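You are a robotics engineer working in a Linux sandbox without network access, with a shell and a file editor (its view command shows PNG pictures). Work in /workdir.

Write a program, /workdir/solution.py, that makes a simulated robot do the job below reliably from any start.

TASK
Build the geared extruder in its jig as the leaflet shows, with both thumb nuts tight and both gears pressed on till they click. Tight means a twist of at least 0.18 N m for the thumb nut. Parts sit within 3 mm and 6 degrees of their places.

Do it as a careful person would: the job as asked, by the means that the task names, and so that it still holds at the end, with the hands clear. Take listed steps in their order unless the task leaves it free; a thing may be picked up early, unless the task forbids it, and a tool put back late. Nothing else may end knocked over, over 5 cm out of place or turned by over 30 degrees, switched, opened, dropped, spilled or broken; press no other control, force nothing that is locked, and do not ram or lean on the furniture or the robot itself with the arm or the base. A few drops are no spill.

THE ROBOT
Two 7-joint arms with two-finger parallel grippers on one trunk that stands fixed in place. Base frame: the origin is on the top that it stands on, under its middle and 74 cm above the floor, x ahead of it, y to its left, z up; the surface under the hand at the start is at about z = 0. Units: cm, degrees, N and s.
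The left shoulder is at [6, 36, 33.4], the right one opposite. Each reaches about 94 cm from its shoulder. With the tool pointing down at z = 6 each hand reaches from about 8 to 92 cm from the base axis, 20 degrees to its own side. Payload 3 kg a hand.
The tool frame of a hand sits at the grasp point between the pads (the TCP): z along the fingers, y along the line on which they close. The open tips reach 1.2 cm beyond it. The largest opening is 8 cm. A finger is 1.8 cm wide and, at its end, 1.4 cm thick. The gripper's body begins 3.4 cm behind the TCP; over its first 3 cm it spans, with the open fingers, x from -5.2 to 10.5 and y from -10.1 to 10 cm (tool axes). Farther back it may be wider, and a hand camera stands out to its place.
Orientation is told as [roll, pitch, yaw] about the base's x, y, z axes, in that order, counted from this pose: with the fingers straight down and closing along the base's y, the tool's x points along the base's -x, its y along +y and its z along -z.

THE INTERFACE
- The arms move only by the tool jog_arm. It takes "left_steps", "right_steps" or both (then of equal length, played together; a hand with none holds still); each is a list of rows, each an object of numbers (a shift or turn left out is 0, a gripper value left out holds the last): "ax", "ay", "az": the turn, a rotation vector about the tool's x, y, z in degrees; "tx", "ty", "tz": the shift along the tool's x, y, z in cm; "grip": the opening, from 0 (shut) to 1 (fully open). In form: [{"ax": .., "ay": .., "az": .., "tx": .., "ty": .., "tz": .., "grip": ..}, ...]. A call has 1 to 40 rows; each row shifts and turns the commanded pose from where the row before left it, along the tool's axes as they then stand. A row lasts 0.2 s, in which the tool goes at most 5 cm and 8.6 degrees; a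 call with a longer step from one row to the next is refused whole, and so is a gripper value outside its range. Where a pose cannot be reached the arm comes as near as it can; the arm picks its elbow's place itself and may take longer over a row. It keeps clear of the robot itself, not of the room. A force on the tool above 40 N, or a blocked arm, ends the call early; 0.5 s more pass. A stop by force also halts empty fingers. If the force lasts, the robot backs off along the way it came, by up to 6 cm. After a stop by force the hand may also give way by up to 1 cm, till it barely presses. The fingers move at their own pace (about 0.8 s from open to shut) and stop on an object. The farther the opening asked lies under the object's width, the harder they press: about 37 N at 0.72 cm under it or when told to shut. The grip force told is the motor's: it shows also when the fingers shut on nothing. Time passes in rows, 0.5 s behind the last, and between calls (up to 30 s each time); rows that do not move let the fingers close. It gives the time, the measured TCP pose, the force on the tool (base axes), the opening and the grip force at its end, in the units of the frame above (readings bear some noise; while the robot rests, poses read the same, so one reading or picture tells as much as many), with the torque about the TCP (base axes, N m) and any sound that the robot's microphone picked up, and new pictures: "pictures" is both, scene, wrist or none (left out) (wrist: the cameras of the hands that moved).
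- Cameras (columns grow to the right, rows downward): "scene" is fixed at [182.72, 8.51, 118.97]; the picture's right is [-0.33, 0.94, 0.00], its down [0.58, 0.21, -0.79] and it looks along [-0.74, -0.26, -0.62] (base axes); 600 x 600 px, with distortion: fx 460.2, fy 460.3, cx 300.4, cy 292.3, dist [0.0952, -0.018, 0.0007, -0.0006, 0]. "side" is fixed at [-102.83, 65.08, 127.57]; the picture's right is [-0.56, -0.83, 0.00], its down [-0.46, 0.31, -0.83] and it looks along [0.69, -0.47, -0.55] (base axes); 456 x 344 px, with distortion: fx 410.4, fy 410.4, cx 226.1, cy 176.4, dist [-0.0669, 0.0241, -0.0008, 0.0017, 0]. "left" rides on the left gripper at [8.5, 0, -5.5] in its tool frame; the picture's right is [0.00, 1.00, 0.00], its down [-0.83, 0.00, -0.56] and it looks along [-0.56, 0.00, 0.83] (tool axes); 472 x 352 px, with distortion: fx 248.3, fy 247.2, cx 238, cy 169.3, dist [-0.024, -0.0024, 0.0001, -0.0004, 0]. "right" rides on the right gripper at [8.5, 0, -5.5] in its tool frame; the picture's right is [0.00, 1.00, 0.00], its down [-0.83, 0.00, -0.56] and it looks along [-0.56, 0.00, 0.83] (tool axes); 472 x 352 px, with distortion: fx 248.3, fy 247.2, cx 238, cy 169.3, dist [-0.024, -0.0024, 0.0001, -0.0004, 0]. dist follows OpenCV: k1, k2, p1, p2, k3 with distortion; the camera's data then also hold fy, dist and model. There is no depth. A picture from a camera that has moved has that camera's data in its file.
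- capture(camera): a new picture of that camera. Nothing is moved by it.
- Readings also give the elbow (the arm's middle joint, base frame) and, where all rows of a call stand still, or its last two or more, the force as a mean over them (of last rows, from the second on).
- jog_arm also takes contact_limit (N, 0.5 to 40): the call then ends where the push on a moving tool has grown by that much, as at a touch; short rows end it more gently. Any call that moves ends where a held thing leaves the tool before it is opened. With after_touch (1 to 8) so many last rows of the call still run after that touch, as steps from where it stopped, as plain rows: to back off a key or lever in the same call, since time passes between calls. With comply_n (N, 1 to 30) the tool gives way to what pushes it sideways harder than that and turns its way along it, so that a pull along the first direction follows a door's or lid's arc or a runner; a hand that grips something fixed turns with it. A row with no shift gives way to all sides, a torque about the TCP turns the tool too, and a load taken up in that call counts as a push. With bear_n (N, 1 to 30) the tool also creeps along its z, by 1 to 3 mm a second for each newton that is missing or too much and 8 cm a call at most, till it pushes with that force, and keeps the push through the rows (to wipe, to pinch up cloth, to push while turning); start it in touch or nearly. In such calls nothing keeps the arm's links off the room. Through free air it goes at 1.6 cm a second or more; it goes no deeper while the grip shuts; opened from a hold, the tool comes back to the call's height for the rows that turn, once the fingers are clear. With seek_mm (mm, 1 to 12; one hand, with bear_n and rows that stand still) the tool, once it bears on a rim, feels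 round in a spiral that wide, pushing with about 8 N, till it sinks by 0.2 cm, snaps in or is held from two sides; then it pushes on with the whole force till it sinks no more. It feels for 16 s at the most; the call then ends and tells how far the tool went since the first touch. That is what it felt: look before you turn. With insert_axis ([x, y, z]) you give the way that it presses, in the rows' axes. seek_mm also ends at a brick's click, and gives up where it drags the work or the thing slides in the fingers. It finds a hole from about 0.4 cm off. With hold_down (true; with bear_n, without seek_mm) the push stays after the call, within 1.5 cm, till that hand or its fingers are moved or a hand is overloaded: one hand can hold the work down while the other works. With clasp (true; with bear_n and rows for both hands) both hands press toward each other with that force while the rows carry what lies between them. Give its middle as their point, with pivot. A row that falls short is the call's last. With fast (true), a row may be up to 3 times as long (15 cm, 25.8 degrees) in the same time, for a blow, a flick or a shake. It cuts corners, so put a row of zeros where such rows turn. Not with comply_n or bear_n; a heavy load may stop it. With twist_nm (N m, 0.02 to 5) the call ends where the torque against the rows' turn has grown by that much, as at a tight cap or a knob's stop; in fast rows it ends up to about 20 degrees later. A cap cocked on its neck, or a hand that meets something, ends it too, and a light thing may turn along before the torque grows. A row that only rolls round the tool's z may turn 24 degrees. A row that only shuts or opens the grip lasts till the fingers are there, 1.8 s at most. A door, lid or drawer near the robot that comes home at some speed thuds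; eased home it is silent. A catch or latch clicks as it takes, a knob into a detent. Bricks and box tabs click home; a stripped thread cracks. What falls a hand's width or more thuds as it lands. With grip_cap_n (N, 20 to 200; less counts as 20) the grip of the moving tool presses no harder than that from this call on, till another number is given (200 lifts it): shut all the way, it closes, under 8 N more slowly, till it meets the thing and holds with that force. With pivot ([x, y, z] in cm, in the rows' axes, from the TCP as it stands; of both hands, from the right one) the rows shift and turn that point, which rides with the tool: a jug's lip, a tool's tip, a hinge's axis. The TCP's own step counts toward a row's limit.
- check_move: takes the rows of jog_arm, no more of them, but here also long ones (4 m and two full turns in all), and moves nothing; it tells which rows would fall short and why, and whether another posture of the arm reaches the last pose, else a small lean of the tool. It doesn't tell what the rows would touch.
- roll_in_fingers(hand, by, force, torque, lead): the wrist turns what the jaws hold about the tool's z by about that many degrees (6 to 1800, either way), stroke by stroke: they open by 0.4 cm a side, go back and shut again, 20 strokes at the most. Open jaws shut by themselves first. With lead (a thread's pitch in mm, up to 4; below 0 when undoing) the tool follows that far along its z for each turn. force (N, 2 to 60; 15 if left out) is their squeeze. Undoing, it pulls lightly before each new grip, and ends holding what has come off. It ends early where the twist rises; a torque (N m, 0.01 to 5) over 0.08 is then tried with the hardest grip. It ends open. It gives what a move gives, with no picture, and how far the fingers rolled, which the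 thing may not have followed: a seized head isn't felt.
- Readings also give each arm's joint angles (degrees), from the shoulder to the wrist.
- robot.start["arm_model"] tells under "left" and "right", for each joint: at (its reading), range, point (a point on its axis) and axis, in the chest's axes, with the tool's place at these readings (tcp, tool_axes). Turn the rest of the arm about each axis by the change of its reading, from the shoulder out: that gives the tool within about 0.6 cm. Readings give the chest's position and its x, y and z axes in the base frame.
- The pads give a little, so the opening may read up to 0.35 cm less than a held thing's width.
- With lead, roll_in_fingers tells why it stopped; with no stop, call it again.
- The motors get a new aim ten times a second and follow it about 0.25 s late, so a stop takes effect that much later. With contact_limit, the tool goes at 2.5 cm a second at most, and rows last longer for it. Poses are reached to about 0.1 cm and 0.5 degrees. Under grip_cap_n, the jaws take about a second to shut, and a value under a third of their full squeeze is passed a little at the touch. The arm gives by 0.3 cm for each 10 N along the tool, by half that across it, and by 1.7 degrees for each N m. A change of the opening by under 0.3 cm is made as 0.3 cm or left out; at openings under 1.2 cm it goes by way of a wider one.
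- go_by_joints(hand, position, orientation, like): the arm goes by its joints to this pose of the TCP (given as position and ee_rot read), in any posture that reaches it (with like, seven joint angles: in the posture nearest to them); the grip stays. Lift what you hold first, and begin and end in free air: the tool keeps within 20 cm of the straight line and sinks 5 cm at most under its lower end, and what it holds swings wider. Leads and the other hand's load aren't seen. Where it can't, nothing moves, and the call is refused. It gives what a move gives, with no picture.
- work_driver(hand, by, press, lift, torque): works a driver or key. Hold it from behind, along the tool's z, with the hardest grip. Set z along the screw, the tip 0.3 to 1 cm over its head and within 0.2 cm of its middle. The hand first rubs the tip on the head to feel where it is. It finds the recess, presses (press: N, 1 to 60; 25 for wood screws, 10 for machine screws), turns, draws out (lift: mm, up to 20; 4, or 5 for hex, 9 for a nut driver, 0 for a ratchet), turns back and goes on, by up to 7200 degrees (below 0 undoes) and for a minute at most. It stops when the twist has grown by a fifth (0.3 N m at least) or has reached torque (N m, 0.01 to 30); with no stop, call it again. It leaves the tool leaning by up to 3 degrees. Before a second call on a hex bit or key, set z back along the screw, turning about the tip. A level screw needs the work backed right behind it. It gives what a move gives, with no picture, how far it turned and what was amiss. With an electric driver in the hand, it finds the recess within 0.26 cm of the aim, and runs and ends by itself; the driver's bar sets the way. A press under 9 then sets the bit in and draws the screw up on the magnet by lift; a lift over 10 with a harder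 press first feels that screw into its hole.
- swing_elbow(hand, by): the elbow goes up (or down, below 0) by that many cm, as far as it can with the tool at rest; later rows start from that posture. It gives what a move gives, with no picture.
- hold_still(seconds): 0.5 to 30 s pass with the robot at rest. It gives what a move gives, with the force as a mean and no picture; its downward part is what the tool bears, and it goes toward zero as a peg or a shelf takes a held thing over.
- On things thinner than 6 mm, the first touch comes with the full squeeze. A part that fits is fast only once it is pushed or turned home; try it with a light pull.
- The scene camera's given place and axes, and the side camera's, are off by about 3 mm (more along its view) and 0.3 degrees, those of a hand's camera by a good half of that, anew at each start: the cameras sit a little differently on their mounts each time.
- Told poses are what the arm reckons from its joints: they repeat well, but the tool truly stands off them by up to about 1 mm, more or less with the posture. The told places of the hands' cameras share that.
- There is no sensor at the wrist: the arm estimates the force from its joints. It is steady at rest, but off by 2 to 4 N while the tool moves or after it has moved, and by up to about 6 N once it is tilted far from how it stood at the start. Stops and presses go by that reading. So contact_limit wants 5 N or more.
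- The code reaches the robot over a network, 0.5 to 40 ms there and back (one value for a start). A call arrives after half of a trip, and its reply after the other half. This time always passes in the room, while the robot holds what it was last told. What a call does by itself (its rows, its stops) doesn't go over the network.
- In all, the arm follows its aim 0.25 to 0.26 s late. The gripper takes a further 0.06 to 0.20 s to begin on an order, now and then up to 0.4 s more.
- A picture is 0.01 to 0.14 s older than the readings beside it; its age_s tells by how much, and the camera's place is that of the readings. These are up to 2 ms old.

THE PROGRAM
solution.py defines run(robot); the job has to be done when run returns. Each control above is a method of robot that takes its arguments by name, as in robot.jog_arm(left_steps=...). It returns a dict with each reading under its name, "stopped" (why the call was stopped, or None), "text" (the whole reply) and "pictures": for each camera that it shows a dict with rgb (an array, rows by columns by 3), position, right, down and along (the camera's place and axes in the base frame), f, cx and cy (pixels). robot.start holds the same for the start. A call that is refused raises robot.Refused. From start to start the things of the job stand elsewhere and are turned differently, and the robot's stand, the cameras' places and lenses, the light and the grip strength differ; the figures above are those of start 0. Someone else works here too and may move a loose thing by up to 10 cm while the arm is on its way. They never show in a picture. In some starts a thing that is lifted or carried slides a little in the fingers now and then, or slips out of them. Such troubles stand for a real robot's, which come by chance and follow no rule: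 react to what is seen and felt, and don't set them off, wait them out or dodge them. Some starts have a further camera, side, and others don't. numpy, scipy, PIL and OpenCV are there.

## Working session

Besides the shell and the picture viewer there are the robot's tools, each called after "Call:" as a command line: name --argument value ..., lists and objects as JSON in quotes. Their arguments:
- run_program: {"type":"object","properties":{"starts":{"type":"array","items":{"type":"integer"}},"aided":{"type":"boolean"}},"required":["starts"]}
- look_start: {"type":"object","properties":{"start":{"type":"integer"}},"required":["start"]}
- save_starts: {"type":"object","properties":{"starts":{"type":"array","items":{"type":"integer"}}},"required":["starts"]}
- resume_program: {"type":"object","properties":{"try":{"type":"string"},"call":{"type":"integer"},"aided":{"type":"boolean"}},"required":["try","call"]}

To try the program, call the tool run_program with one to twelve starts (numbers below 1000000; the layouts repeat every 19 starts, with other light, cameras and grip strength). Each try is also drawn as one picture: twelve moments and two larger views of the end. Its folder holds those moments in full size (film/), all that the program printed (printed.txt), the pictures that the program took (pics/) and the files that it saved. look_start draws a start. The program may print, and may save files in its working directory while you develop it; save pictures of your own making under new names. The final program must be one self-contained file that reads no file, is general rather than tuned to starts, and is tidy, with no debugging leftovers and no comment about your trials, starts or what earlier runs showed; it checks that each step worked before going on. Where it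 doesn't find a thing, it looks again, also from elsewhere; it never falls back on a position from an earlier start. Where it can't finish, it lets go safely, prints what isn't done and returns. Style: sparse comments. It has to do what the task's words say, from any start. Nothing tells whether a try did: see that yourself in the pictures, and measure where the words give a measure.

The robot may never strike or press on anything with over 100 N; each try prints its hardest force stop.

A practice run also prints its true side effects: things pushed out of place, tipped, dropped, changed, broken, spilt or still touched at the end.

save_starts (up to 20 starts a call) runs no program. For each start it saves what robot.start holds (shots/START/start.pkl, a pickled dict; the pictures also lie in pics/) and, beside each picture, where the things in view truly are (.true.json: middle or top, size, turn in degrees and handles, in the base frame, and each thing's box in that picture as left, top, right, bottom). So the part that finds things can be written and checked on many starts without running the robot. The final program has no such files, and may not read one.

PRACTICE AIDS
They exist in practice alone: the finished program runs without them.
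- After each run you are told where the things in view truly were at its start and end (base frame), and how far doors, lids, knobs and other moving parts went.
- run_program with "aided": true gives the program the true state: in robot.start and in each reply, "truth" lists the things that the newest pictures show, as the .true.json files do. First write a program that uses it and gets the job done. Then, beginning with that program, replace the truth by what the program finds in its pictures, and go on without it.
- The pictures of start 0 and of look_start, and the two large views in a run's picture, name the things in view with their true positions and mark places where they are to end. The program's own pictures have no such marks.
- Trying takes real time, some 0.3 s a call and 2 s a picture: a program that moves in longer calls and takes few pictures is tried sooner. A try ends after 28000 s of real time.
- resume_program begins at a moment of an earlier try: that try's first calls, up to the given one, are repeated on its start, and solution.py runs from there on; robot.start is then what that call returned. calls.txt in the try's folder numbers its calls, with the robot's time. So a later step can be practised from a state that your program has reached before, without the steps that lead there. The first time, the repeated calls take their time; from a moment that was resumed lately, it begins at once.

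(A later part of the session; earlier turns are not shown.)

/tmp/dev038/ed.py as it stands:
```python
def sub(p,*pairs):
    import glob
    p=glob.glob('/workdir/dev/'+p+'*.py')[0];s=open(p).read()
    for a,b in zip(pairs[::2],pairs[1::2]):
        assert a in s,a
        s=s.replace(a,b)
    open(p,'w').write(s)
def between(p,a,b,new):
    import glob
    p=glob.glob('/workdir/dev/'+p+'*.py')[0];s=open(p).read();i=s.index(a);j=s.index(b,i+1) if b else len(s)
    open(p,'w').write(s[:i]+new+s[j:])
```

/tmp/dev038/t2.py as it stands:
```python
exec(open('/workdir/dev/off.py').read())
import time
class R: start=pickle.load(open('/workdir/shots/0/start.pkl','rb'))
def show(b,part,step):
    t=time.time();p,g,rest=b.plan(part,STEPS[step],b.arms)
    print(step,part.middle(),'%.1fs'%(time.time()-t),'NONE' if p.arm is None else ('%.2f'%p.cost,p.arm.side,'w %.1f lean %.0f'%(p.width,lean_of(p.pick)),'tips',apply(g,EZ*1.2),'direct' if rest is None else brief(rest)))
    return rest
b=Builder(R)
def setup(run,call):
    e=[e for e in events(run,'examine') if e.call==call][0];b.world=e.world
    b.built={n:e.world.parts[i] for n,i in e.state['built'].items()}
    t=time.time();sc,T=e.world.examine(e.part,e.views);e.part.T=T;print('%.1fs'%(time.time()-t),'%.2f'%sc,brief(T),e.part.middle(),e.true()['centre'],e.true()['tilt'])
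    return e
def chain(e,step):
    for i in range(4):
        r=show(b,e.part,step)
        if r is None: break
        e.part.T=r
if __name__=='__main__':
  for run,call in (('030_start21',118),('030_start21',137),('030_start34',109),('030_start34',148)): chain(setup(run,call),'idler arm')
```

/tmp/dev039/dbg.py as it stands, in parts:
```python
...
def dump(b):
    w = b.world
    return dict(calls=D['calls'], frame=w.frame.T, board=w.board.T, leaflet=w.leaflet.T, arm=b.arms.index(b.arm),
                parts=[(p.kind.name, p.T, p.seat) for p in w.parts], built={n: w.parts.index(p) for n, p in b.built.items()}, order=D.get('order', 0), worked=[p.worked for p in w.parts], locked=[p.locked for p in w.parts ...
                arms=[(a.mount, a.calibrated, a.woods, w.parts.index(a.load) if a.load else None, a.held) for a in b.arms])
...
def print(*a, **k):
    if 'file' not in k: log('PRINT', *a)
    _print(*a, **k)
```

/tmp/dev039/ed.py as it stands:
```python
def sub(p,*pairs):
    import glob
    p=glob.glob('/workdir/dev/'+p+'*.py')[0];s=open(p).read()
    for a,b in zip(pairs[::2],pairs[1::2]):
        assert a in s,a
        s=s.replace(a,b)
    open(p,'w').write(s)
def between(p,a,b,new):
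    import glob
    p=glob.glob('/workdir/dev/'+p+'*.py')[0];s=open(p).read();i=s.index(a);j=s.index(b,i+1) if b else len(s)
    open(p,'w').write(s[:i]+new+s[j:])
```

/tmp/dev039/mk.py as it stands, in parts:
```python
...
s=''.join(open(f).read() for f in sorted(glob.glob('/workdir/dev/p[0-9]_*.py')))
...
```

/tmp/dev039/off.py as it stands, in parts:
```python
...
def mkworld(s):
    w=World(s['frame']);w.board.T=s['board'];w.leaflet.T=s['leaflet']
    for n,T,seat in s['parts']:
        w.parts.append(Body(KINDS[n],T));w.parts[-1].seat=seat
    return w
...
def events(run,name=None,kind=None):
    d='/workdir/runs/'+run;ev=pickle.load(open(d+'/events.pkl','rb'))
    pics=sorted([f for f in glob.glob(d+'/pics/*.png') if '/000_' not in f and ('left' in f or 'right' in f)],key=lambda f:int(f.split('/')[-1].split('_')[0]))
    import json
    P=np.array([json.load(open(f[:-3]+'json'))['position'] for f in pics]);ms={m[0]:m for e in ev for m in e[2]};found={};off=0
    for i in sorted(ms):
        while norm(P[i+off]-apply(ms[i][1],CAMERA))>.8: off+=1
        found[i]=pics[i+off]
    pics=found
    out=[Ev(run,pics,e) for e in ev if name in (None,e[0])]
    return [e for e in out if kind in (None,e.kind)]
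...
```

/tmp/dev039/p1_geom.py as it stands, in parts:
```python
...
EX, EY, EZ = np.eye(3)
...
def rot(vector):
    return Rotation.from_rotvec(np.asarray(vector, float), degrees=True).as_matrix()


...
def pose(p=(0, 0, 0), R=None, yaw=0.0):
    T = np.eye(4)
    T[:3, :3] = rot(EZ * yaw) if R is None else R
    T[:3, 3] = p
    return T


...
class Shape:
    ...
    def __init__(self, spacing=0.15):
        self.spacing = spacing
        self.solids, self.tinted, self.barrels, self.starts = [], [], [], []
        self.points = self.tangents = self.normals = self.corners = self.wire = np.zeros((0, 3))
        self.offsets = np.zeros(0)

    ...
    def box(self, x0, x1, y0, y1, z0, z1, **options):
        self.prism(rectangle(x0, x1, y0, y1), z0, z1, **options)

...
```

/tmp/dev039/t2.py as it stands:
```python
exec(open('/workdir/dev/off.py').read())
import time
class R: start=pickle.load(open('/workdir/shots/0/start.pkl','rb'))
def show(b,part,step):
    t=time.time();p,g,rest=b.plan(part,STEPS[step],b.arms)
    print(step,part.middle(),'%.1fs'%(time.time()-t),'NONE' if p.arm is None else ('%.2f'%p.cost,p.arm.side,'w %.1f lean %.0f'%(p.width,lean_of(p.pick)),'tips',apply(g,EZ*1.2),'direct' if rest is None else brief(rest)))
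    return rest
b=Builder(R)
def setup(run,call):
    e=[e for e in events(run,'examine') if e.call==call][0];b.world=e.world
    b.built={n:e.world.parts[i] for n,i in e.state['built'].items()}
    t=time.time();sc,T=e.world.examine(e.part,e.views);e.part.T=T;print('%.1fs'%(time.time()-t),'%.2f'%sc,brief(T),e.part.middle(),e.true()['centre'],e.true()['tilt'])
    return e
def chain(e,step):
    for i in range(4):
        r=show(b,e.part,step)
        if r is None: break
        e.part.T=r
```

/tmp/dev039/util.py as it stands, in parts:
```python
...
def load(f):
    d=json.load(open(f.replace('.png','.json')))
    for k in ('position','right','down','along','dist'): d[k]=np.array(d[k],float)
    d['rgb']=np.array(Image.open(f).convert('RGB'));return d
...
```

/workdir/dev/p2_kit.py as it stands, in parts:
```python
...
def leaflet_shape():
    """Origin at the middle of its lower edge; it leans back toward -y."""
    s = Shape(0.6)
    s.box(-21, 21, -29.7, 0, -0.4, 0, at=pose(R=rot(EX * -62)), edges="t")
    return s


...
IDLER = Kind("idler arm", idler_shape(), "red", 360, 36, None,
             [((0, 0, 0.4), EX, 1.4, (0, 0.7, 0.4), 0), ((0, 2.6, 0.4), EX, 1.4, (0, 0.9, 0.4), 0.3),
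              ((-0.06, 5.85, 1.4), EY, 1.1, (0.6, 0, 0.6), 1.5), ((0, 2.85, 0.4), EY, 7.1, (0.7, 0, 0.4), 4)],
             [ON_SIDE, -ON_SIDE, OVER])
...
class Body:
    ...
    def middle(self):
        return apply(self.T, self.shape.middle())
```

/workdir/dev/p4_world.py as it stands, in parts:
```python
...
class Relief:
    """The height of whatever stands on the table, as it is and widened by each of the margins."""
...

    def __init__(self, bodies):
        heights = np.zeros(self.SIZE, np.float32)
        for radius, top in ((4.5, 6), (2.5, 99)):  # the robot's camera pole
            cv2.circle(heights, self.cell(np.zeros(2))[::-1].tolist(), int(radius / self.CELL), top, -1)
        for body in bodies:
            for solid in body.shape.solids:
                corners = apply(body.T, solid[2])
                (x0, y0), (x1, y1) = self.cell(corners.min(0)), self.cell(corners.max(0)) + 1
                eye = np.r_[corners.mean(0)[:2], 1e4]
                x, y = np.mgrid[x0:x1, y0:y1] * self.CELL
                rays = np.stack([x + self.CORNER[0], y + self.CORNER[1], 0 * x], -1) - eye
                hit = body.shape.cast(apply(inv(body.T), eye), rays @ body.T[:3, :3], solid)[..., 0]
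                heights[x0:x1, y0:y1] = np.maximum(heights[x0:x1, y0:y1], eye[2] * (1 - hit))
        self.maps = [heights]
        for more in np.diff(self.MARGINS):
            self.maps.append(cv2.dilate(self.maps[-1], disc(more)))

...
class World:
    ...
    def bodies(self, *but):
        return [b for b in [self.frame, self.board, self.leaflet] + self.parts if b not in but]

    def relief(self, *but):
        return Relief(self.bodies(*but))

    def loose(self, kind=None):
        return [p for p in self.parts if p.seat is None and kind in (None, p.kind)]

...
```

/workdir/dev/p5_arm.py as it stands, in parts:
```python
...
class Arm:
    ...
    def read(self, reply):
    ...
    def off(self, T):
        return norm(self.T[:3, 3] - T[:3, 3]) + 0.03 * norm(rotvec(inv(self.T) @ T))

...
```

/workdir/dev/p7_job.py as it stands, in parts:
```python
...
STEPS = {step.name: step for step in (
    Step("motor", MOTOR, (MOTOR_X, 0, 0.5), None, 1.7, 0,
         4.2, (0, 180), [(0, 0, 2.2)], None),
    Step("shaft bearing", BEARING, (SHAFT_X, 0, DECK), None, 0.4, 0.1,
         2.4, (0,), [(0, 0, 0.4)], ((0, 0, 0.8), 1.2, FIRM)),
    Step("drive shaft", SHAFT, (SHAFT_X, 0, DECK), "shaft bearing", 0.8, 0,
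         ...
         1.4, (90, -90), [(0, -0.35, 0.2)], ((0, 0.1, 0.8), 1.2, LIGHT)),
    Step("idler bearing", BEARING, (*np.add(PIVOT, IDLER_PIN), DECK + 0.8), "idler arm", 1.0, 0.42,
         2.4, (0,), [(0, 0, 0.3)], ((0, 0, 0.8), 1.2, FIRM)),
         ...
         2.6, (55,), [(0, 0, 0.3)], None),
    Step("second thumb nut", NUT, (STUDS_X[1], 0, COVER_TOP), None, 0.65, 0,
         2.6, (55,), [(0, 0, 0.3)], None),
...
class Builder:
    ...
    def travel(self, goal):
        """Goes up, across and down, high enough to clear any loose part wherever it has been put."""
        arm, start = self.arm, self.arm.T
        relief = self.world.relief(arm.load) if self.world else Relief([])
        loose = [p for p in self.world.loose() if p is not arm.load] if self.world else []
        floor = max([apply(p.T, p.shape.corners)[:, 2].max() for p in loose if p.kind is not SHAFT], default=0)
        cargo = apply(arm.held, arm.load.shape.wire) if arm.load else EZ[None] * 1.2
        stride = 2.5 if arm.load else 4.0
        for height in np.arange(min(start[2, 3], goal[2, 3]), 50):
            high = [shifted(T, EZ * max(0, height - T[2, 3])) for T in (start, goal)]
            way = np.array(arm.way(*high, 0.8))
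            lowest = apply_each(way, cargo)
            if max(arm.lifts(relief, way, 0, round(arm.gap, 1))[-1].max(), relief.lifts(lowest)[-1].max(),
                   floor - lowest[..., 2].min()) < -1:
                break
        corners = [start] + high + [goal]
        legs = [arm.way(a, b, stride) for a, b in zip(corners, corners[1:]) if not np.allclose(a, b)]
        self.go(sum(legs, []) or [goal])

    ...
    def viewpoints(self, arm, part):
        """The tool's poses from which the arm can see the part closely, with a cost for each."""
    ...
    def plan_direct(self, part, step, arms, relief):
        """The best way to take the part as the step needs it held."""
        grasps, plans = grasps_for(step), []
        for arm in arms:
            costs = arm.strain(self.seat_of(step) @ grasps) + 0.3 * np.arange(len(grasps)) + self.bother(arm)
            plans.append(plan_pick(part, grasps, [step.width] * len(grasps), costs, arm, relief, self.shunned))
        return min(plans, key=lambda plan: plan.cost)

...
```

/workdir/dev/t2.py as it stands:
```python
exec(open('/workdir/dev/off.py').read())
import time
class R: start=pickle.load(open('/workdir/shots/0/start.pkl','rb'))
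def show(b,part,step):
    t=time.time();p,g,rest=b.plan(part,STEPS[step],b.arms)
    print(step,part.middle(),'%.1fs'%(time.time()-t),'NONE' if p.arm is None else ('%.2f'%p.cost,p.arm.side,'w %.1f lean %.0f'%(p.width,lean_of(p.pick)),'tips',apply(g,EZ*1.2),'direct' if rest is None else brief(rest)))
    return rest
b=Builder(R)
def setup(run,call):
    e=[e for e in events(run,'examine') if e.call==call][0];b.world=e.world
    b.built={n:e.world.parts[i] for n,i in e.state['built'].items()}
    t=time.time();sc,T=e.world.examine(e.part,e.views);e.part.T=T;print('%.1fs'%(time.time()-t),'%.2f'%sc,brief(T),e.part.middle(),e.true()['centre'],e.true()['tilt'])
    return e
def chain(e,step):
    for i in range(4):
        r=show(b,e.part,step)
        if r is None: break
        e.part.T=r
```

```bash
cd /workdir && sed -n '/def prism/,/def box/p' dev/p1_geom.py; sed -n '/def middle/,/def cast/p' dev/p1_geom.py | head -30; cat > /tmp/e.py <<'E'
exec(open('dev/ed.py').read())
sub('p4','''    def __init__(self, bodies):
        heights''','''    def __init__(self, bodies, pole=99):
        heights''')
sub('p4','((4.5, 6), (2.5, 99))','((4.5, 6), (2.5, pole))')
sub('p7','''        relief = self.world.relief(arm.load) if self.world else Relief([])
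''','''        relief = Relief(self.world.bodies(arm.load) if self.world else [], pole=6)  # the arm itself avoids the pole
''')
sub('p2','''    s.box(-21, 21, -29.7, 0, -0.4, 0, at=pose(R=rot(EX * -62)), edges="t")
''','''    slope = pose(R=rot(EX * -62))
    s.box(-21, 21, -29.7, 0, -0.4, 0, at=slope, edges="t")
    s.box(-24, 24, -29.6, -0.1, -0.4, -0.1, at=slope, edges="")  # a margin: its ends are seldom in view
''')
E
python3 /tmp/e.py; grep -n "Relief(" dev/*.py dev/*.txt | grep -v "^dev/p[0-9]"; cat dev/mk.py
```

```text
    def prism(self, outline, z0, z1, at=np.eye(4), edges="tbs", tint=False):
        """Edges: t(op), b(ottom), s(ides). A tinted solid has the colour that marks the part."""
        low, high = apply(at, level(outline, z0)), apply(at, level(outline, z1))
        up = at[:3, 2]
        normals = np.r_[unit(np.cross(np.roll(low, -1, 0) - low, up)), [up, -up]]
        offsets = np.sum(normals * np.r_[low, high[:1], low[:1]], 1)
        self.solids.append((normals, offsets, np.r_[low, high]))
        self.tinted.append(tint)
        self.starts.append(len(self.normals))
        self.normals, self.offsets = np.r_[self.normals, normals], np.r_[self.offsets, offsets]
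        self.corners = np.r_[self.corners, low, high]
        ends = zip(np.r_[high, low, high], np.r_[np.roll(high, 1, 0), np.roll(low, 1, 0), low])
        lines = [np.linspace(a, b, 2 + int(norm(b - a) / 0.4)) for a, b in ends]
        self.wire = np.concatenate([self.wire, [low.mean(0), high.mean(0)], *lines])
        self.wire = self.wire[np.unique(np.round(self.wire / 0.15), axis=0, return_index=True)[1]]
        if "t" in edges:
            self.loop(high)
        if "b" in edges:
            self.loop(low)
        if "s" in edges:
            for a, b in zip(low, high):
                self.line(a, b)

    def box(self, x0, x1, y0, y1, z0, z1, **options):
    def middle(self):
        return (self.corners.min(0) + self.corners.max(0)) / 2

    def half_turns(self):
        """The turns that leave the bulk of the shape where it is."""
        bulk = max((corners for _, _, corners in self.solids), key=lambda corners: np.ptp(corners, axis=0).prod())
        return [pose(bulk.mean(0), rot(axis * 180)) @ pose(-bulk.mean(0)) for axis in np.eye(3)]

    def radius(self):
        return norm(self.corners - self.middle()).max()

"""mk.py [final] [stop=N] [state=runs/x/stateNNN.pkl] [exp=file]"""
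import sys,glob,base64,zlib
a=dict((x.split('=')+[1])[:2] for x in sys.argv[1:])
s=''.join(open(f).read() for f in sorted(glob.glob('/workdir/dev/p[0-9]_*.py')))
if 'final' not in a:
    s+=open('/workdir/dev/dbg.py').read()+'LIMIT=%s\n'%a.get('limit',4500)+'STOP=%s\nSTATE=%r\n'%(a.get('stop',99),base64.b64encode(zlib.compress(open(a['state'],'rb').read())) if 'state' in a else None)+open('/workdir/dev/hooks.py').read()
    if 'exp' in a: s+=open(a['exp']).read()
open('/workdir/solution.py','w').write(s);compile(s,'solution','exec');print(len(s.splitlines()),'lines')
import os,runpy,ast,builtins
os.chdir('/tmp');g=runpy.run_path('/workdir/solution.py');t=ast.parse(s)
stored={n.id for n in ast.walk(t) if isinstance(n,ast.Name) and not isinstance(n.ctx,ast.Load)}|{n.arg for n in ast.walk(t) if isinstance(n,ast.arg)}|{n.name for n in ast.walk(t) if isinstance(n,(ast.FunctionDef,ast.ExceptHandler))}
bad={n.id for n in ast.walk(t) if isinstance(n,ast.Name)}-stored-set(g)-set(dir(builtins))-{'experiment'}
attrs=stored|{n.attr for n in ast.walk(t) if isinstance(n,ast.Attribute) and isinstance(n.ctx,ast.Store)}
bad|={n.attr for n in ast.walk(t) if isinstance(n,ast.Attribute) and ast.unparse(n.value) in('self','arm','self.arm','world','self.world','part')}-attrs
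print('loads; undefined:',bad)
```

```bash
cd /workdir && cat > /tmp/v.py <<'E'
import sys
src=open('/workdir/dev/t2.py').read()
if sys.argv[1]=='old':
    src=src.replace("exec(open('/workdir/dev/off.py').read())","exec(open('/workdir/dev/off.py').read().replace('/workdir/dev/p[','/tmp/dev039/p['))")
exec(src)
seen=set();out={}
for d in sorted(glob.glob('/workdir/runs/03[028]_start*')):
    n=int(d.split('start')[1])%19
    try: ev=pickle.load(open(d+'/events.pkl','rb'))
    except Exception: continue
    if n in seen: continue
    seen.add(n)
    e=[e for e in ev if e[0]=='examine'][0];b.world=w=mkworld(e[3]);b.built={}
    for name,s in STEPS.items():
        b.built[name]=Body(s.kind,w.frame.T@pose(s.seat))
    for name,s in STEPS.items():
        if name in('idler bearing','second thumb nut'): continue
        for i,p in enumerate(w.loose(s.kind)):
            pl=b.plan_direct(p,s,b.arms,w.relief(p))
            out[n,name,i]=(round(float(pl.cost),1),pl.arm.side if pl.arm else None,p.middle().round(0),int(np.isfinite(b.viewpoints(pl.arm or b.arms[0],p)[1]).sum()))
pickle.dump(out,open('/tmp/pl_%s.pkl'%sys.argv[1],'wb'));print(len(seen))
E
(python3 /tmp/v.py old & python3 /tmp/v.py new; wait); python3 - <<'E'
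import pickle
a,b=(pickle.load(open(f'/tmp/pl_{k}.pkl','rb')) for k in('old','new'))
print(len(a))
for k in a:
    if a[k][:2]!=b[k][:2] or b[k][3]<12 or b[k][0]>5: print(k,a[k],b[k])
E
```

```text
19
19
228
(1, 'spring', 0) (inf, None, array([ 80., -12.,   1.]), 56) (inf, None, array([ 80., -12.,   1.]), 56)
(2, 'idler arm', 0) (inf, None, array([81.,  3.,  2.]), 97) (inf, None, array([81.,  3.,  2.]), 97)
(2, 'spring', 0) (inf, None, array([53., 13.,  1.]), 128) (inf, None, array([53., 13.,  1.]), 128)
(3, 'large gear', 0) (inf, None, array([13., -9.,  1.]), 43) (inf, None, array([13., -9.,  1.]), 43)
(5, 'idler arm', 0) (inf, None, array([85.,  8.,  1.]), 93) (inf, None, array([85.,  8.,  1.]), 93)
(6, 'idler arm', 0) (inf, None, array([58., 15.,  2.]), 127) (inf, None, array([58., 15.,  2.]), 127)
(10, 'spring', 0) (inf, None, array([80., -5.,  2.]), 90) (inf, None, array([80., -5.,  2.]), 90)
(10, 'first thumb nut', 1) (inf, None, array([ 74., -13.,   3.]), 89) (inf, None, array([ 74., -13.,   3.]), 89)
(12, 'spring', 0) (inf, None, array([84., -3.,  0.]), 55) (inf, None, array([84., -3.,  0.]), 55)
(15, 'spring', 0) (inf, None, array([65.,  7.,  2.]), 170) (inf, None, array([65.,  7.,  2.]), 170)
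(15, 'first thumb nut', 1) (inf, None, array([ 21., -16.,   1.]), 89) (inf, None, array([ 21., -16.,   1.]), 81)
(16, 'idler arm', 0) (inf, None, array([ 75., -20.,   1.]), 61) (inf, None, array([ 75., -20.,   1.]), 61)
(17, 'idler arm', 0) (inf, None, array([ 59., -12.,   2.]), 129) (inf, None, array([ 59., -12.,   2.]), 129)
(17, 'first thumb nut', 1) (inf, None, array([ 16., -14.,   1.]), 35) (inf, None, array([ 16., -14.,   1.]), 27)
(18, 'first thumb nut', 0) (inf, None, array([ 38., -14.,   1.]), 106) (inf, None, array([ 38., -14.,   1.]), 106)
(4, 'idler arm', 0) (1.3, 'right', array([ 78., -15.,   2.]), 50) (inf, None, array([ 78., -15.,   2.]), 64)
(4, 'spring', 0) (inf, None, array([ 66., -11.,   2.]), 98) (inf, None, array([ 66., -11.,   2.]), 98)
(4, 'filament guide', 0) (inf, None, array([85.,  0.,  1.]), 73) (inf, None, array([85.,  0.,  1.]), 73)
(7, 'motor', 0) (inf, None, array([85., -7.,  4.]), 55) (inf, None, array([85., -7.,  4.]), 55)
(7, 'spring', 0) (5.1, 'left', array([44.,  0.,  1.]), 117) (5.1, 'left', array([44.,  0.,  1.]), 117)
(8, 'idler arm', 0) (inf, None, array([85., -5.,  1.]), 60) (inf, None, array([85., -5.,  1.]), 60)
(9, 'idler arm', 0) (inf, None, array([85., -7.,  1.]), 55) (inf, None, array([85., -7.,  1.]), 55)
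(11, 'idler arm', 0) (inf, None, array([57., 13.,  2.]), 135) (inf, None, array([57., 13.,  2.]), 135)
(11, 'spring', 0) (inf, None, array([83., -1.,  0.]), 78) (inf, None, array([83., -1.,  0.]), 78)
(13, 'spring', 0) (inf, None, array([80.,  5.,  1.]), 125) (inf, None, array([80.,  5.,  1.]), 125)
(13, 'filament guide', 0) (inf, None, array([66., -7.,  2.]), 116) (inf, None, array([66., -7.,  2.]), 116)
(13, 'large gear', 0) (2.2, 'left', array([10.,  8.,  2.]), 0) (2.2, 'left', array([10.,  8.,  2.]), 0)
```

```bash
cd /workdir && cat > /tmp/v.py <<'E'
exec(open('/workdir/dev/t2.py').read())
ev=pickle.load(open('/workdir/runs/038_start80/events.pkl','rb'))
e=[e for e in ev if e[0]=='examine'][0];b.world=w=mkworld(e[3]);b.built={}
for name,s in STEPS.items(): b.built[name]=Body(s.kind,w.frame.T@pose(s.seat))
class E: part=w.loose(IDLER)[0]
chain(E,'idler arm')
E
python3 /tmp/v.py; python3 dev/mk.py final; rm -rf /tmp/dev040; cp -r dev /tmp/dev040
```

```text
idler arm [ 77.94 -15.19   2.  ] 6.2s ('4.85', 'right', 'w 1.1 lean 0', 'tips', array([-0.06,  5.85,  1.  ]), '[22.66 -2.91  0.8 ] yaw 0.0 tilt 0.0')
idler arm [22.66 -0.06  1.8 ] 0.1s ('0.70', 'left', 'w 1.4 lean 0', 'tips', array([ 0.  , -0.35,  0.2 ]), 'direct')
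1859 lines
loads; undefined: set()
```

Call:
run_program --starts '[124,125,126,127,128,129,130,131,132,137,138,150]'

```text
start 124: the program ran to its end; ended at 1588 s after 591 calls; force stops 0; side effects: none; picture: runs/040_start124/film.png
truly, at the start (base frame, cm): extruder motor middle [75.9, -14.3, 4.0], turned 154.0 degrees; sealed bearing middle [75.7, -3.0, 2.0], turned -180.0 degrees; drive shaft middle [64.2, -3.0, 3.4], turned -180.0 degrees; idler arm middle [56.4, -1.2, 1.8], turned 104.0 degrees; sealed bearing middle [70.2, -3.0, 2.0], turned -180.0 degrees; idler spring middle [80.1, -4.7, 1.4], turned 162.0 degrees; filament guide middle [59.9, 7.4, 1.8], turned -95.0 degrees; cover plate middle [47.7, -9.0, 2.1], turned -180.0 degrees; thumb nut middle [16.7, -0.7, 1.6], turned -67.0 degrees; thumb nut middle [14.4, -11.6, 1.6], turned -63.0 degrees; small gear middle [15.5, 10.6, 1.9], turned -167.0 degrees; large gear middle [27.7, 9.5, 1.9], turned 71.0 degrees; extruder leaflet middle [50.1, -30.5, 13.3], turned 180.0 degrees; extruder frame middle [47.7, 6.0, 3.6], turned -180.0 degrees; extruder kit board middle [47.7, -1.5, 1.0], turned -180.0 degrees; blue network lead middle [93.0, 12.8, 0.3]
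truly, at the end (base frame, cm): extruder motor middle [51.0, 6.0, 4.5], turned 90.0 degrees; sealed bearing middle [44.5, 6.0, 4.2], turned 66.0 degrees; drive shaft middle [46.5, 6.0, 5.5], turned 104.0 degrees; idler arm middle [44.2, 6.8, 4.0], turned 178.0 degrees; sealed bearing middle [46.5, 6.0, 3.4], turned 114.0 degrees; idler spring middle [42.1, 8.1, 3.6], turned 0.0 degrees; filament guide middle [46.0, 8.8, 4.0], turned 180.0 degrees; cover plate middle [47.9, 6.0, 5.5], turned 180.0 degrees; thumb nut middle [41.3, 6.0, 6.6], turned -63.0 degrees; thumb nut middle [54.4, 6.0, 6.6], turned -6.0 degrees; small gear middle [51.0, 6.0, 7.0], turned 67.0 degrees; large gear middle [46.5, 6.0, 7.0], turned -38.0 degrees; extruder leaflet middle [50.1, -30.5, 13.3], turned 180.0 degrees
small gear: it slipped out of the fingers
The extruder is built.

start 125: the program ran to its end; ended at 1469 s after 514 calls; force stops 0; side effects: none; picture: runs/040_start125/film.png
truly, at the start (base frame, cm): extruder motor middle [69.3, 12.9, 4.0], turned 147.0 degrees; sealed bearing middle [75.7, -3.0, 2.0], turned 180.0 degrees; drive shaft middle [64.2, -3.0, 3.4], turned 180.0 degrees; idler arm middle [57.4, 12.8, 1.8], turned -119.0 degrees; sealed bearing middle [70.2, -3.0, 2.0], turned 180.0 degrees; idler spring middle [83.3, -1.3, 0.6], turned 91.0 degrees; filament guide middle [52.2, -2.2, 1.8], turned -104.0 degrees; cover plate middle [47.7, -9.0, 2.1], turned -180.0 degrees; thumb nut middle [27.4, -15.3, 1.6], turned -144.0 degrees; thumb nut middle [28.0, -4.4, 1.6], turned 76.0 degrees; small gear middle [22.7, 1.1, 1.9], turned 70.0 degrees; large gear middle [14.1, 2.9, 1.9], turned -81.0 degrees; extruder leaflet middle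 [47.3, -30.4, 13.3], turned -178.0 degrees; extruder kit board middle [47.7, -1.5, 1.0], turned -180.0 degrees; extruder frame middle [47.7, 6.0, 3.6], turned -180.0 degrees
truly, at the end (base frame, cm): extruder motor middle [51.0, 5.8, 4.5], turned 180.0 degrees; sealed bearing middle [44.5, 5.9, 4.2], turned 107.0 degrees; drive shaft middle [46.5, 5.8, 5.5], turned -105.0 degrees; idler arm middle [44.2, 6.7, 4.0], turned 177.0 degrees; idler spring middle [42.3, 7.9, 3.6], turned 179.0 degrees; filament guide middle [46.1, 8.6, 4.0], turned 180.0 degrees; cover plate middle [47.9, 5.9, 5.5], turned 179.0 degrees; thumb nut middle [54.4, 5.8, 6.6], turned 106.0 degrees; thumb nut middle [41.3, 5.9, 6.6], turned 120.0 degrees; small gear middle [51.0, 5.8, 7.0], turned 161.0 degrees; large gear middle [46.5, 5.8, 7.0], turned 38.0 degrees; extruder leaflet middle [47.3, -30.4, 13.3], turned -178.0 degrees
The extruder is built.

start 126: the program ran to its end; ended at 1461 s after 521 calls; force stops 3, the hardest at 60 N; side effects: ex frame was pushed out of place; picture: runs/040_start126/film.png
truly, at the start (base frame, cm): extruder motor middle [75.5, -10.2, 4.0], turned -19.0 degrees; sealed bearing middle [75.7, -3.0, 2.0], turned 180.0 degrees; drive shaft middle [64.2, -3.0, 3.4], turned 180.0 degrees; idler arm middle [65.2, 9.5, 2.2], turned 29.0 degrees; sealed bearing middle [70.2, -3.0, 2.0], turned 180.0 degrees; idler spring middle [84.2, -3.1, 0.6], turned 21.0 degrees; filament guide middle [76.3, 0.9, 1.8], turned -174.0 degrees; cover plate middle [47.7, -9.0, 2.1], turned -180.0 degrees; thumb nut middle [47.8, -15.4, 1.6], turned -9.0 degrees; thumb nut middle [35.0, 7.7, 1.6], turned -118.0 degrees; small gear middle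 [27.9, -11.3, 1.9], turned -50.0 degrees; large gear middle [17.0, -6.9, 1.9], turned -78.0 degrees; extruder leaflet middle [49.3, -30.8, 13.3], turned -179.0 degrees; extruder frame middle [47.7, 6.0, 3.6], turned -180.0 degrees; extruder kit board middle [47.7, -1.5, 1.0], turned -180.0 degrees; blue network lead middle [93.0, 12.8, 0.3]
truly, at the end (base frame, cm): extruder motor middle [60.7, -13.0, 4.5], turned -173.0 degrees; sealed bearing middle [59.9, -6.5, 4.2], turned 36.0 degrees; drive shaft middle [60.1, -8.6, 5.5], turned 26.0 degrees; idler arm middle [60.5, -6.0, 4.0], turned 98.0 degrees; sealed bearing middle [60.1, -8.6, 3.4], turned 41.0 degrees; idler spring middle [61.5, -4.0, 3.6], turned 97.0 degrees; filament guide middle [62.3, -7.8, 4.4], turned 97.0 degrees; cover plate middle [60.2, -9.9, 5.5], turned 97.0 degrees; thumb nut middle [52.9, -12.8, 1.6], turned -150.0 degrees; thumb nut middle [59.5, -3.4, 6.6], turned 172.0 degrees; small gear middle [27.8, -11.2, 1.9], turned -50.0 degrees; large gear middle [16.9, -6.9, 1.9], turned -78.0 degrees; extruder leaflet middle [49.3, -30.8, 13.3], turned -179.0 degrees
second thumb nut: it does not go in
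thumb nut: the arm did not get there (stopped in row 9 (left hand): the force on the tool passed its limit at 41 N (the readings are from after the stop); the commanded pose is now the measured one)
second thumb nut: it does not go in
thumb nut: the arm did not get there (stopped in row 13 (right hand): the force on the tool passed its limit at 60 N (the readings are from after the stop); the commanded pose is now the measured one)
second thumb nut: the arm did not get there (None)
second thumb nut: the arm did not get there (stopped in row 6 (right hand): the force on the tool passed its limit at 40 N (the readings are from after the stop); the commanded pose is now the measured one)
second thumb nut: the fingers met something beside it
second thumb nut: the arm did not get there (None)
second thumb nut: the arm did not get there (None)
second thumb nut: the fingers met something beside it
Stopped: the second thumb nut could not be built in.
Not done: the second thumb nut is not built in; the small gear is not built in; the large gear is not built in.

start 127: the program ran to its end; ended at 1484 s after 534 calls; force stops 0; side effects: none; picture: runs/040_start127/film.png
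truly, at the start (base frame, cm): extruder motor middle [55.3, 13.9, 4.0], turned 0.0 degrees; sealed bearing middle [70.7, -3.0, 2.0], turned 180.0 degrees; drive shaft middle [59.2, -3.0, 3.4], turned 180.0 degrees; idler arm middle [76.1, 13.4, 1.8], turned -131.0 degrees; sealed bearing middle [65.2, -3.0, 2.0], turned 180.0 degrees; idler spring middle [79.8, 5.3, 0.9], turned -177.0 degrees; filament guide middle [66.1, -7.0, 1.8], turned 10.0 degrees; cover plate middle [42.7, -9.0, 2.1], turned -180.0 degrees; thumb nut middle [47.8, -3.0, 1.6], turned 166.0 degrees; thumb nut middle [27.3, 14.8, 1.6], turned 162.0 degrees; small gear middle [18.7, -15.8, 1.9], turned -104.0 degrees; large gear middle [10.0, 7.5, 1.9], turned -107.0 degrees; extruder leaflet middle [42.1, -31.1, 13.3], turned -178.0 degrees; extruder kit board middle [42.7, -1.5, 1.0], turned -180.0 degrees; extruder frame middle [42.7, 6.0, 3.6], turned -180.0 degrees; white network lead middle [88.0, 6.0, 0.3]
truly, at the end (base frame, cm): extruder motor middle [46.0, 6.0, 4.5], turned 89.0 degrees; sealed bearing middle [39.5, 5.9, 4.2], turned -107.0 degrees; drive shaft middle [41.5, 5.8, 5.5], turned -105.0 degrees; idler arm middle [39.2, 6.6, 4.0], turned 178.0 degrees; sealed bearing middle [41.5, 5.9, 3.4], turned -118.0 degrees; idler spring middle [37.2, 7.9, 3.6], turned 0.0 degrees; filament guide middle [41.0, 8.7, 4.0], turned 180.0 degrees; cover plate middle [42.8, 5.9, 5.5], turned 180.0 degrees; thumb nut middle [49.4, 5.9, 6.6], turned -127.0 degrees; thumb nut middle [36.3, 5.9, 6.6], turned -166.0 degrees; small gear middle [46.0, 6.0, 7.0], turned -1.0 degrees; large gear middle [41.5, 5.8, 7.0], turned 157.0 degrees; extruder leaflet middle [42.1, -31.1, 13.3],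 turned -178.0 degrees
The extruder is built.

start 128: the program ran to its end; ended at 1407 s after 517 calls; force stops 0; side effects: none; picture: runs/040_start128/film.png
truly, at the start (base frame, cm): extruder motor middle [67.9, -15.3, 4.0], turned -88.0 degrees; sealed bearing middle [75.7, -3.0, 2.0], turned -180.0 degrees; drive shaft middle [64.2, -3.0, 3.4], turned -180.0 degrees; idler arm middle [62.3, -10.7, 1.8], turned 90.0 degrees; sealed bearing middle [70.2, -3.0, 2.0], turned -180.0 degrees; idler spring middle [78.9, 2.7, 1.4], turned -82.0 degrees; filament guide middle [55.3, -14.9, 1.8], turned -91.0 degrees; cover plate middle [47.7, -9.0, 2.1], turned -180.0 degrees; thumb nut middle [44.4, -15.4, 1.6], turned 124.0 degrees; thumb nut middle [43.0, 12.9, 1.6], turned -27.0 degrees; small gear middle [26.8, 7.8, 1.9], turned 158.0 degrees; large gear middle [17.4, 13.6, 1.9], turned -151.0 degrees; extruder leaflet middle [45.0, -30.9, 13.3], turned 180.0 degrees; extruder frame middle [47.7, 6.0, 3.6], turned -180.0 degrees; extruder kit board middle [47.7, -1.5, 1.0], turned -180.0 degrees; blue network lead middle [93.0, 12.9, 0.3]
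truly, at the end (base frame, cm): extruder motor middle [50.9, 6.1, 4.5], turned 0.0 degrees; sealed bearing middle [44.4, 6.1, 4.2], turned 99.0 degrees; drive shaft middle [46.5, 6.0, 5.5], turned -98.0 degrees; idler arm middle [44.1, 6.8, 4.0], turned 178.0 degrees; sealed bearing middle [46.4, 6.0, 3.4], turned -112.0 degrees; idler spring middle [42.2, 8.2, 3.6], turned 180.0 degrees; filament guide middle [45.9, 8.8, 4.0], turned 180.0 degrees; cover plate middle [47.7, 6.0, 5.5], turned 180.0 degrees; thumb nut middle [54.3, 6.1, 6.6], turned 10.0 degrees; thumb nut middle [41.2, 6.1, 6.6], turned 20.0 degrees; small gear middle [50.9, 6.1, 7.0], turned -98.0 degrees; large gear middle [46.5, 6.0, 7.0], turned 90.0 degrees; extruder leaflet middle [45.0, -30.9, 13.3], turned 180.0 degrees
spring: it is no longer where it was
The extruder is built.

start 129: the program ran to its end; ended at 1606 s after 575 calls; force stops 0; side effects: none; picture: runs/040_start129/film.png
truly, at the start (base frame, cm): extruder motor middle [40.7, -1.3, 4.0], turned -175.0 degrees; sealed bearing middle [75.7, -3.0, 2.0], turned -180.0 degrees; drive shaft middle [64.2, -3.0, 3.4], turned -180.0 degrees; idler arm middle [73.1, 10.1, 2.0], turned -32.0 degrees; sealed bearing middle [70.2, -3.0, 2.0], turned -180.0 degrees; idler spring middle [65.5, 7.0, 1.4], turned -72.0 degrees; filament guide middle [66.0, -7.8, 1.8], turned 56.0 degrees; cover plate middle [47.7, -9.0, 2.1], turned -180.0 degrees; thumb nut middle [20.4, -15.3, 1.6], turned -149.0 degrees; thumb nut middle [56.6, 12.9, 1.6], turned -156.0 degrees; small gear middle [49.0, -15.0, 1.9], turned 93.0 degrees; large gear middle [20.3, -6.1, 1.9], turned 170.0 degrees; extruder leaflet middle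 [45.2, -31.1, 13.3], turned 178.0 degrees; extruder frame middle [47.7, 6.0, 3.6], turned -180.0 degrees; extruder kit board middle [47.7, -1.5, 1.0], turned -180.0 degrees
truly, at the end (base frame, cm): extruder motor middle [51.0, 5.9, 4.5], turned -90.0 degrees; sealed bearing middle [44.5, 6.1, 4.2], turned 106.0 degrees; drive shaft middle [46.5, 6.1, 5.5], turned 47.0 degrees; idler arm middle [44.2, 6.8, 4.0], turned 178.0 degrees; idler spring middle [42.2, 8.0, 3.6], turned 180.0 degrees; filament guide middle [46.0, 8.8, 4.0], turned 179.0 degrees; cover plate middle [47.7, 6.0, 5.5], turned 179.0 degrees; thumb nut middle [54.4, 6.0, 6.6], turned -60.0 degrees; thumb nut middle [41.3, 6.0, 6.6], turned -97.0 degrees; small gear middle [51.0, 5.9, 7.0], turned -157.0 degrees; large gear middle [46.5, 6.1, 7.0], turned -72.0 degrees; extruder leaflet middle [45.2, -31.1, 13.3], turned 178.0 degrees
The extruder is built.

start 130: the program ran to its end; ended at 1491 s after 544 calls; force stops 0; side effects: none; picture: runs/040_start130/film.png
truly, at the start (base frame, cm): extruder motor middle [41.6, 14.9, 4.0], turned -174.0 degrees; sealed bearing middle [75.7, -3.0, 2.0], turned -180.0 degrees; drive shaft middle [64.2, -3.0, 3.4], turned 180.0 degrees; idler arm middle [75.0, -19.5, 1.6], turned -60.0 degrees; sealed bearing middle [70.2, -3.0, 2.0], turned -180.0 degrees; idler spring middle [63.3, 1.6, 1.4], turned 30.0 degrees; filament guide middle [71.3, 11.0, 1.8], turned 128.0 degrees; cover plate middle [47.7, -9.0, 2.1], turned -180.0 degrees; thumb nut middle [34.1, 12.6, 1.6], turned 84.0 degrees; thumb nut middle [15.9, 1.1, 1.6], turned 122.0 degrees; small gear middle [27.9, 2.0, 1.9], turned 13.0 degrees; large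 gear middle [26.8, -13.2, 1.9], turned 176.0 degrees; extruder leaflet middle [49.1, -31.5, 13.3], turned -179.0 degrees; extruder frame middle [47.7, 6.0, 3.6], turned -180.0 degrees; extruder kit board middle [47.7, -1.5, 1.0], turned -180.0 degrees
truly, at the end (base frame, cm): extruder motor middle [51.0, 5.9, 4.5], turned -90.0 degrees; sealed bearing middle [44.6, 5.9, 4.2], turned 105.0 degrees; drive shaft middle [46.5, 5.9, 5.5], turned -101.0 degrees; idler arm middle [44.2, 6.6, 4.0], turned 178.0 degrees; idler spring middle [42.2, 7.8, 3.6], turned 0.0 degrees; filament guide middle [46.0, 8.7, 4.0], turned 180.0 degrees; cover plate middle [47.8, 5.9, 5.5], turned 180.0 degrees; thumb nut middle [41.3, 5.9, 6.6], turned 118.0 degrees; thumb nut middle [54.4, 5.9, 6.6], turned -176.0 degrees; small gear middle [51.0, 5.9, 7.0], turned -99.0 degrees; large gear middle [46.6, 5.9, 7.0], turned -69.0 degrees; extruder leaflet middle [49.1, -31.5, 13.3], turned -179.0 degrees
second thumb nut: it is no longer where it was
The extruder is built.

start 131: the program ran to its end; ended at 1448 s after 531 calls; force stops 0; side effects: none; picture: runs/040_start131/film.png
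truly, at the start (base frame, cm): extruder motor middle [54.0, 14.6, 4.0], turned -95.0 degrees; sealed bearing middle [75.7, -3.0, 2.0], turned -180.0 degrees; drive shaft middle [64.2, -3.0, 3.4], turned -180.0 degrees; idler arm middle [58.7, -12.2, 1.8], turned -10.0 degrees; sealed bearing middle [70.2, -3.0, 2.0], turned -180.0 degrees; idler spring middle [79.1, -9.3, 1.4], turned 96.0 degrees; filament guide middle [68.6, 11.6, 1.8], turned -37.0 degrees; cover plate middle [47.7, -9.0, 2.1], turned -180.0 degrees; thumb nut middle [35.5, -11.4, 1.6], turned -99.0 degrees; thumb nut middle [15.9, -13.8, 1.6], turned 84.0 degrees; small gear middle [37.6, -0.3, 1.9], turned -109.0 degrees; large gear middle [17.0, 6.9, 1.9], turned -86.0 degrees; extruder leaflet middle [49.8, -30.7, 13.3], turned 179.0 degrees; extruder frame middle [47.7, 6.0, 3.6], turned -180.0 degrees; extruder kit board middle [47.7, -1.5, 1.0], turned -180.0 degrees
truly, at the end (base frame, cm): extruder motor middle [51.0, 5.9, 4.5], turned 0.0 degrees; sealed bearing middle [44.3, 6.0, 4.2], turned 118.0 degrees; drive shaft middle [46.4, 5.9, 5.5], turned -105.0 degrees; idler arm middle [44.0, 6.7, 4.0], turned -179.0 degrees; sealed bearing middle [46.4, 5.9, 3.4], turned -107.0 degrees; idler spring middle [42.1, 7.9, 3.6], turned -180.0 degrees; filament guide middle [45.9, 8.7, 4.0], turned -180.0 degrees; cover plate middle [47.7, 5.9, 5.5], turned 180.0 degrees; thumb nut middle [41.2, 6.0, 6.6], turned 147.0 degrees; thumb nut middle [54.3, 6.0, 6.6], turned 119.0 degrees; small gear middle [51.0, 6.0, 7.0], turned 159.0 degrees; large gear middle [46.4, 5.9, 7.0], turned 155.0 degrees; extruder leaflet middle [49.8, -30.7, 13.3], turned 179.0 degrees
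The extruder is built.

start 132: the program ran to its end; ended at 1370 s after 518 calls; force stops 0; side effects: none; picture: runs/040_start132/film.png
truly, at the start (base frame, cm): extruder motor middle [53.0, 14.3, 4.0], turned -41.0 degrees; sealed bearing middle [75.7, -3.0, 2.0], turned -180.0 degrees; drive shaft middle [64.2, -3.0, 3.4], turned -180.0 degrees; idler arm middle [76.4, 8.6, 2.6], turned -146.0 degrees; sealed bearing middle [70.2, -3.0, 2.0], turned -180.0 degrees; idler spring middle [76.8, -9.6, 1.4], turned -6.0 degrees; filament guide middle [59.8, 1.0, 1.8], turned -128.0 degrees; cover plate middle [47.7, -9.0, 2.1], turned -180.0 degrees; thumb nut middle [59.9, 6.7, 1.6], turned -89.0 degrees; thumb nut middle [38.3, -14.2, 1.6], turned 170.0 degrees; small gear middle [32.3, -6.4, 1.9], turned 93.0 degrees; large gear middle [19.9, -7.0, 1.9], turned 162.0 degrees; extruder leaflet middle [45.6, -31.3, 13.3], turned 180.0 degrees; extruder kit board middle [47.7, -1.5, 1.0], turned -180.0 degrees; extruder frame middle [47.7, 6.0, 3.6], turned -180.0 degrees
truly, at the end (base frame, cm): extruder motor middle [51.0, 6.0, 4.5], turned 0.0 degrees; drive shaft middle [46.5, 6.0, 5.5], turned -103.0 degrees; idler arm middle [44.2, 6.8, 4.0], turned 178.0 degrees; idler spring middle [42.2, 8.0, 3.6], turned 0.0 degrees; filament guide middle [46.0, 8.8, 4.0], turned 180.0 degrees; cover plate middle [47.8, 6.0, 5.5], turned 180.0 degrees; thumb nut middle [41.3, 6.0, 6.6], turned -52.0 degrees; thumb nut middle [54.4, 6.0, 6.6], turned 64.0 degrees; small gear middle [51.0, 6.0, 7.0], turned -160.0 degrees; large gear middle [46.5, 6.0, 7.0], turned -80.0 degrees; extruder leaflet middle [45.6, -31.3, 13.3], turned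 180.0 degrees
The extruder is built.

start 137: the program ran to its end; ended at 1600 s after 582 calls; force stops 1, the hardest at 40 N; side effects: none; picture: runs/040_start137/film.png
truly, at the start (base frame, cm): extruder motor middle [59.5, -10.0, 4.0], turned 158.0 degrees; sealed bearing middle [75.7, -3.0, 2.0], turned -180.0 degrees; drive shaft middle [64.2, -3.0, 3.4], turned -180.0 degrees; idler arm middle [78.0, -15.2, 1.8], turned -130.0 degrees; sealed bearing middle [70.2, -3.0, 2.0], turned -180.0 degrees; idler spring middle [65.9, -11.0, 1.4], turned -15.0 degrees; filament guide middle [85.1, 0.3, 1.0], turned -64.0 degrees; cover plate middle [47.7, -9.0, 2.1], turned -180.0 degrees; thumb nut middle [32.1, 13.3, 1.6], turned 163.0 degrees; thumb nut middle [42.9, -14.6, 1.6], turned -97.0 degrees; small gear middle [19.8, -14.9, 1.9], turned -129.0 degrees; large gear middle [44.3, 14.9, 1.9], turned 16.0 degrees; extruder leaflet middle [44.4, -30.3, 13.3], turned 180.0 degrees; extruder kit board middle [47.7, -1.5, 1.0], turned -180.0 degrees; extruder frame middle [47.7, 6.0, 3.6], turned -180.0 degrees; blue network lead middle [93.0, 12.9, 0.3]
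truly, at the end (base frame, cm): extruder motor middle [51.0, 5.9, 4.5], turned -90.0 degrees; sealed bearing middle [44.4, 6.0, 4.2], turned 38.0 degrees; drive shaft middle [46.5, 5.9, 5.5], turned -101.0 degrees; idler arm middle [44.1, 6.8, 4.0], turned 179.0 degrees; idler spring middle [42.3, 8.1, 3.6], turned 0.0 degrees; filament guide middle [46.0, 8.7, 4.0], turned 180.0 degrees; cover plate middle [47.8, 5.9, 5.5], turned 180.0 degrees; thumb nut middle [41.2, 6.0, 6.6], turned -159.0 degrees; thumb nut middle [54.3, 6.0, 6.6], turned 143.0 degrees; small gear middle [51.0, 5.9, 7.0], turned 0.0 degrees; large gear middle [46.5, 5.9, 7.0], turned 90.0 degrees; extruder leaflet middle [44.4, -30.3, 13.3], turned 180.0 degrees
idler bearing: it slipped out of the fingers
idler bearing: it slipped out of the fingers
The extruder is built.

start 138: the program ran to its end; ended at 1617 s after 572 calls; force stops 0; side effects: none; picture: runs/040_start138/film.png
truly, at the start (base frame, cm): extruder motor middle [52.4, 15.0, 4.0], turned -69.0 degrees; sealed bearing middle [75.7, -3.0, 2.0], turned -180.0 degrees; drive shaft middle [64.2, -3.0, 3.4], turned -180.0 degrees; idler arm middle [84.8, 7.5, 1.2], turned -19.0 degrees; sealed bearing middle [70.2, -3.0, 2.0], turned -180.0 degrees; idler spring middle [66.1, 10.2, 1.7], turned -74.0 degrees; filament guide middle [65.5, -10.5, 1.8], turned -146.0 degrees; cover plate middle [47.7, -9.0, 2.1], turned -180.0 degrees; thumb nut middle [27.9, -1.3, 1.6], turned 172.0 degrees; thumb nut middle [37.9, 13.4, 1.6], turned -28.0 degrees; small gear middle [30.8, -8.0, 1.9], turned -78.0 degrees; large gear middle [18.2, 13.0, 1.9], turned -87.0 degrees; extruder leaflet middle [47.4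, -29.9, 13.3], turned -179.0 degrees; extruder kit board middle [47.7, -1.5, 1.0], turned -180.0 degrees; extruder frame middle [47.7, 6.0, 3.6], turned -180.0 degrees
truly, at the end (base frame, cm): extruder motor middle [51.0, 5.9, 4.5], turned 0.0 degrees; sealed bearing middle [44.5, 5.9, 4.2], turned 116.0 degrees; drive shaft middle [46.5, 6.0, 5.5], turned -107.0 degrees; idler arm middle [44.1, 6.7, 4.0], turned 179.0 degrees; sealed bearing middle [46.5, 6.0, 3.4], turned -108.0 degrees; idler spring middle [42.2, 7.9, 3.6], turned 180.0 degrees; filament guide middle [46.0, 8.7, 4.0], turned 180.0 degrees; cover plate middle [47.8, 5.9, 5.5], turned 180.0 degrees; thumb nut middle [54.4, 5.9, 6.6], turned -110.0 degrees; thumb nut middle [41.3, 6.0, 6.6], turned 19.0 degrees; small gear middle [51.0, 5.9, 7.0], turned 21.0 degrees; large gear middle [46.5, 6.0, 7.0], turned -13.0 degrees; extruder leaflet middle [47.4, -29.9, 13.3], turned -179.0 degrees
idler arm: it slipped out of the fingers
The extruder is built.

start 150: the program ran to its end; ended at 1566 s after 581 calls; force stops 0; side effects: none; picture: runs/040_start150/film.png
truly, at the start (base frame, cm): extruder motor middle [54.0, 14.6, 4.0], turned -95.0 degrees; sealed bearing middle [75.7, -3.0, 2.0], turned -180.0 degrees; drive shaft middle [64.2, -3.0, 3.4], turned -180.0 degrees; idler arm middle [58.7, -12.2, 1.8], turned -10.0 degrees; sealed bearing middle [70.2, -3.0, 2.0], turned -180.0 degrees; idler spring middle [79.1, -9.3, 1.4], turned 96.0 degrees; filament guide middle [68.6, 11.6, 1.8], turned -37.0 degrees; cover plate middle [47.7, -9.0, 2.1], turned -180.0 degrees; thumb nut middle [35.5, -11.4, 1.6], turned -99.0 degrees; thumb nut middle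 [15.9, -13.8, 1.6], turned 84.0 degrees; small gear middle [37.6, -0.3, 1.9], turned -109.0 degrees; large gear middle [17.0, 6.9, 1.9], turned -86.0 degrees; extruder leaflet middle [49.8, -30.7, 13.3], turned 179.0 degrees; extruder frame middle [47.7, 6.0, 3.6], turned -180.0 degrees; extruder kit board middle [47.7, -1.5, 1.0], turned -180.0 degrees; blue network lead middle [93.0, 12.9, 0.3]
truly, at the end (base frame, cm): extruder motor middle [51.0, 6.0, 4.5], turned 0.0 degrees; sealed bearing middle [44.3, 5.9, 4.2], turned 106.0 degrees; drive shaft middle [46.5, 5.9, 5.5], turned -76.0 degrees; idler arm middle [44.0, 6.7, 4.0], turned -178.0 degrees; sealed bearing middle [46.5, 5.9, 3.4], turned -107.0 degrees; idler spring middle [42.1, 7.8, 3.6], turned -180.0 degrees; filament guide middle [46.0, 8.7, 4.0], turned -180.0 degrees; cover plate middle [47.8, 6.0, 5.5], turned -180.0 degrees; thumb nut middle [41.3, 5.9, 6.6], turned 145.0 degrees; thumb nut middle [54.4, 5.9, 6.6], turned 115.0 degrees; small gear middle [51.0, 6.0, 7.0], turned 157.0 degrees; large gear middle [46.5, 5.9, 7.0], turned 156.0 degrees; extruder leaflet middle [49.8, -30.7, 13.3], turned 179.0 degrees
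drive shaft: it slipped out of the fingers
The extruder is built.
```

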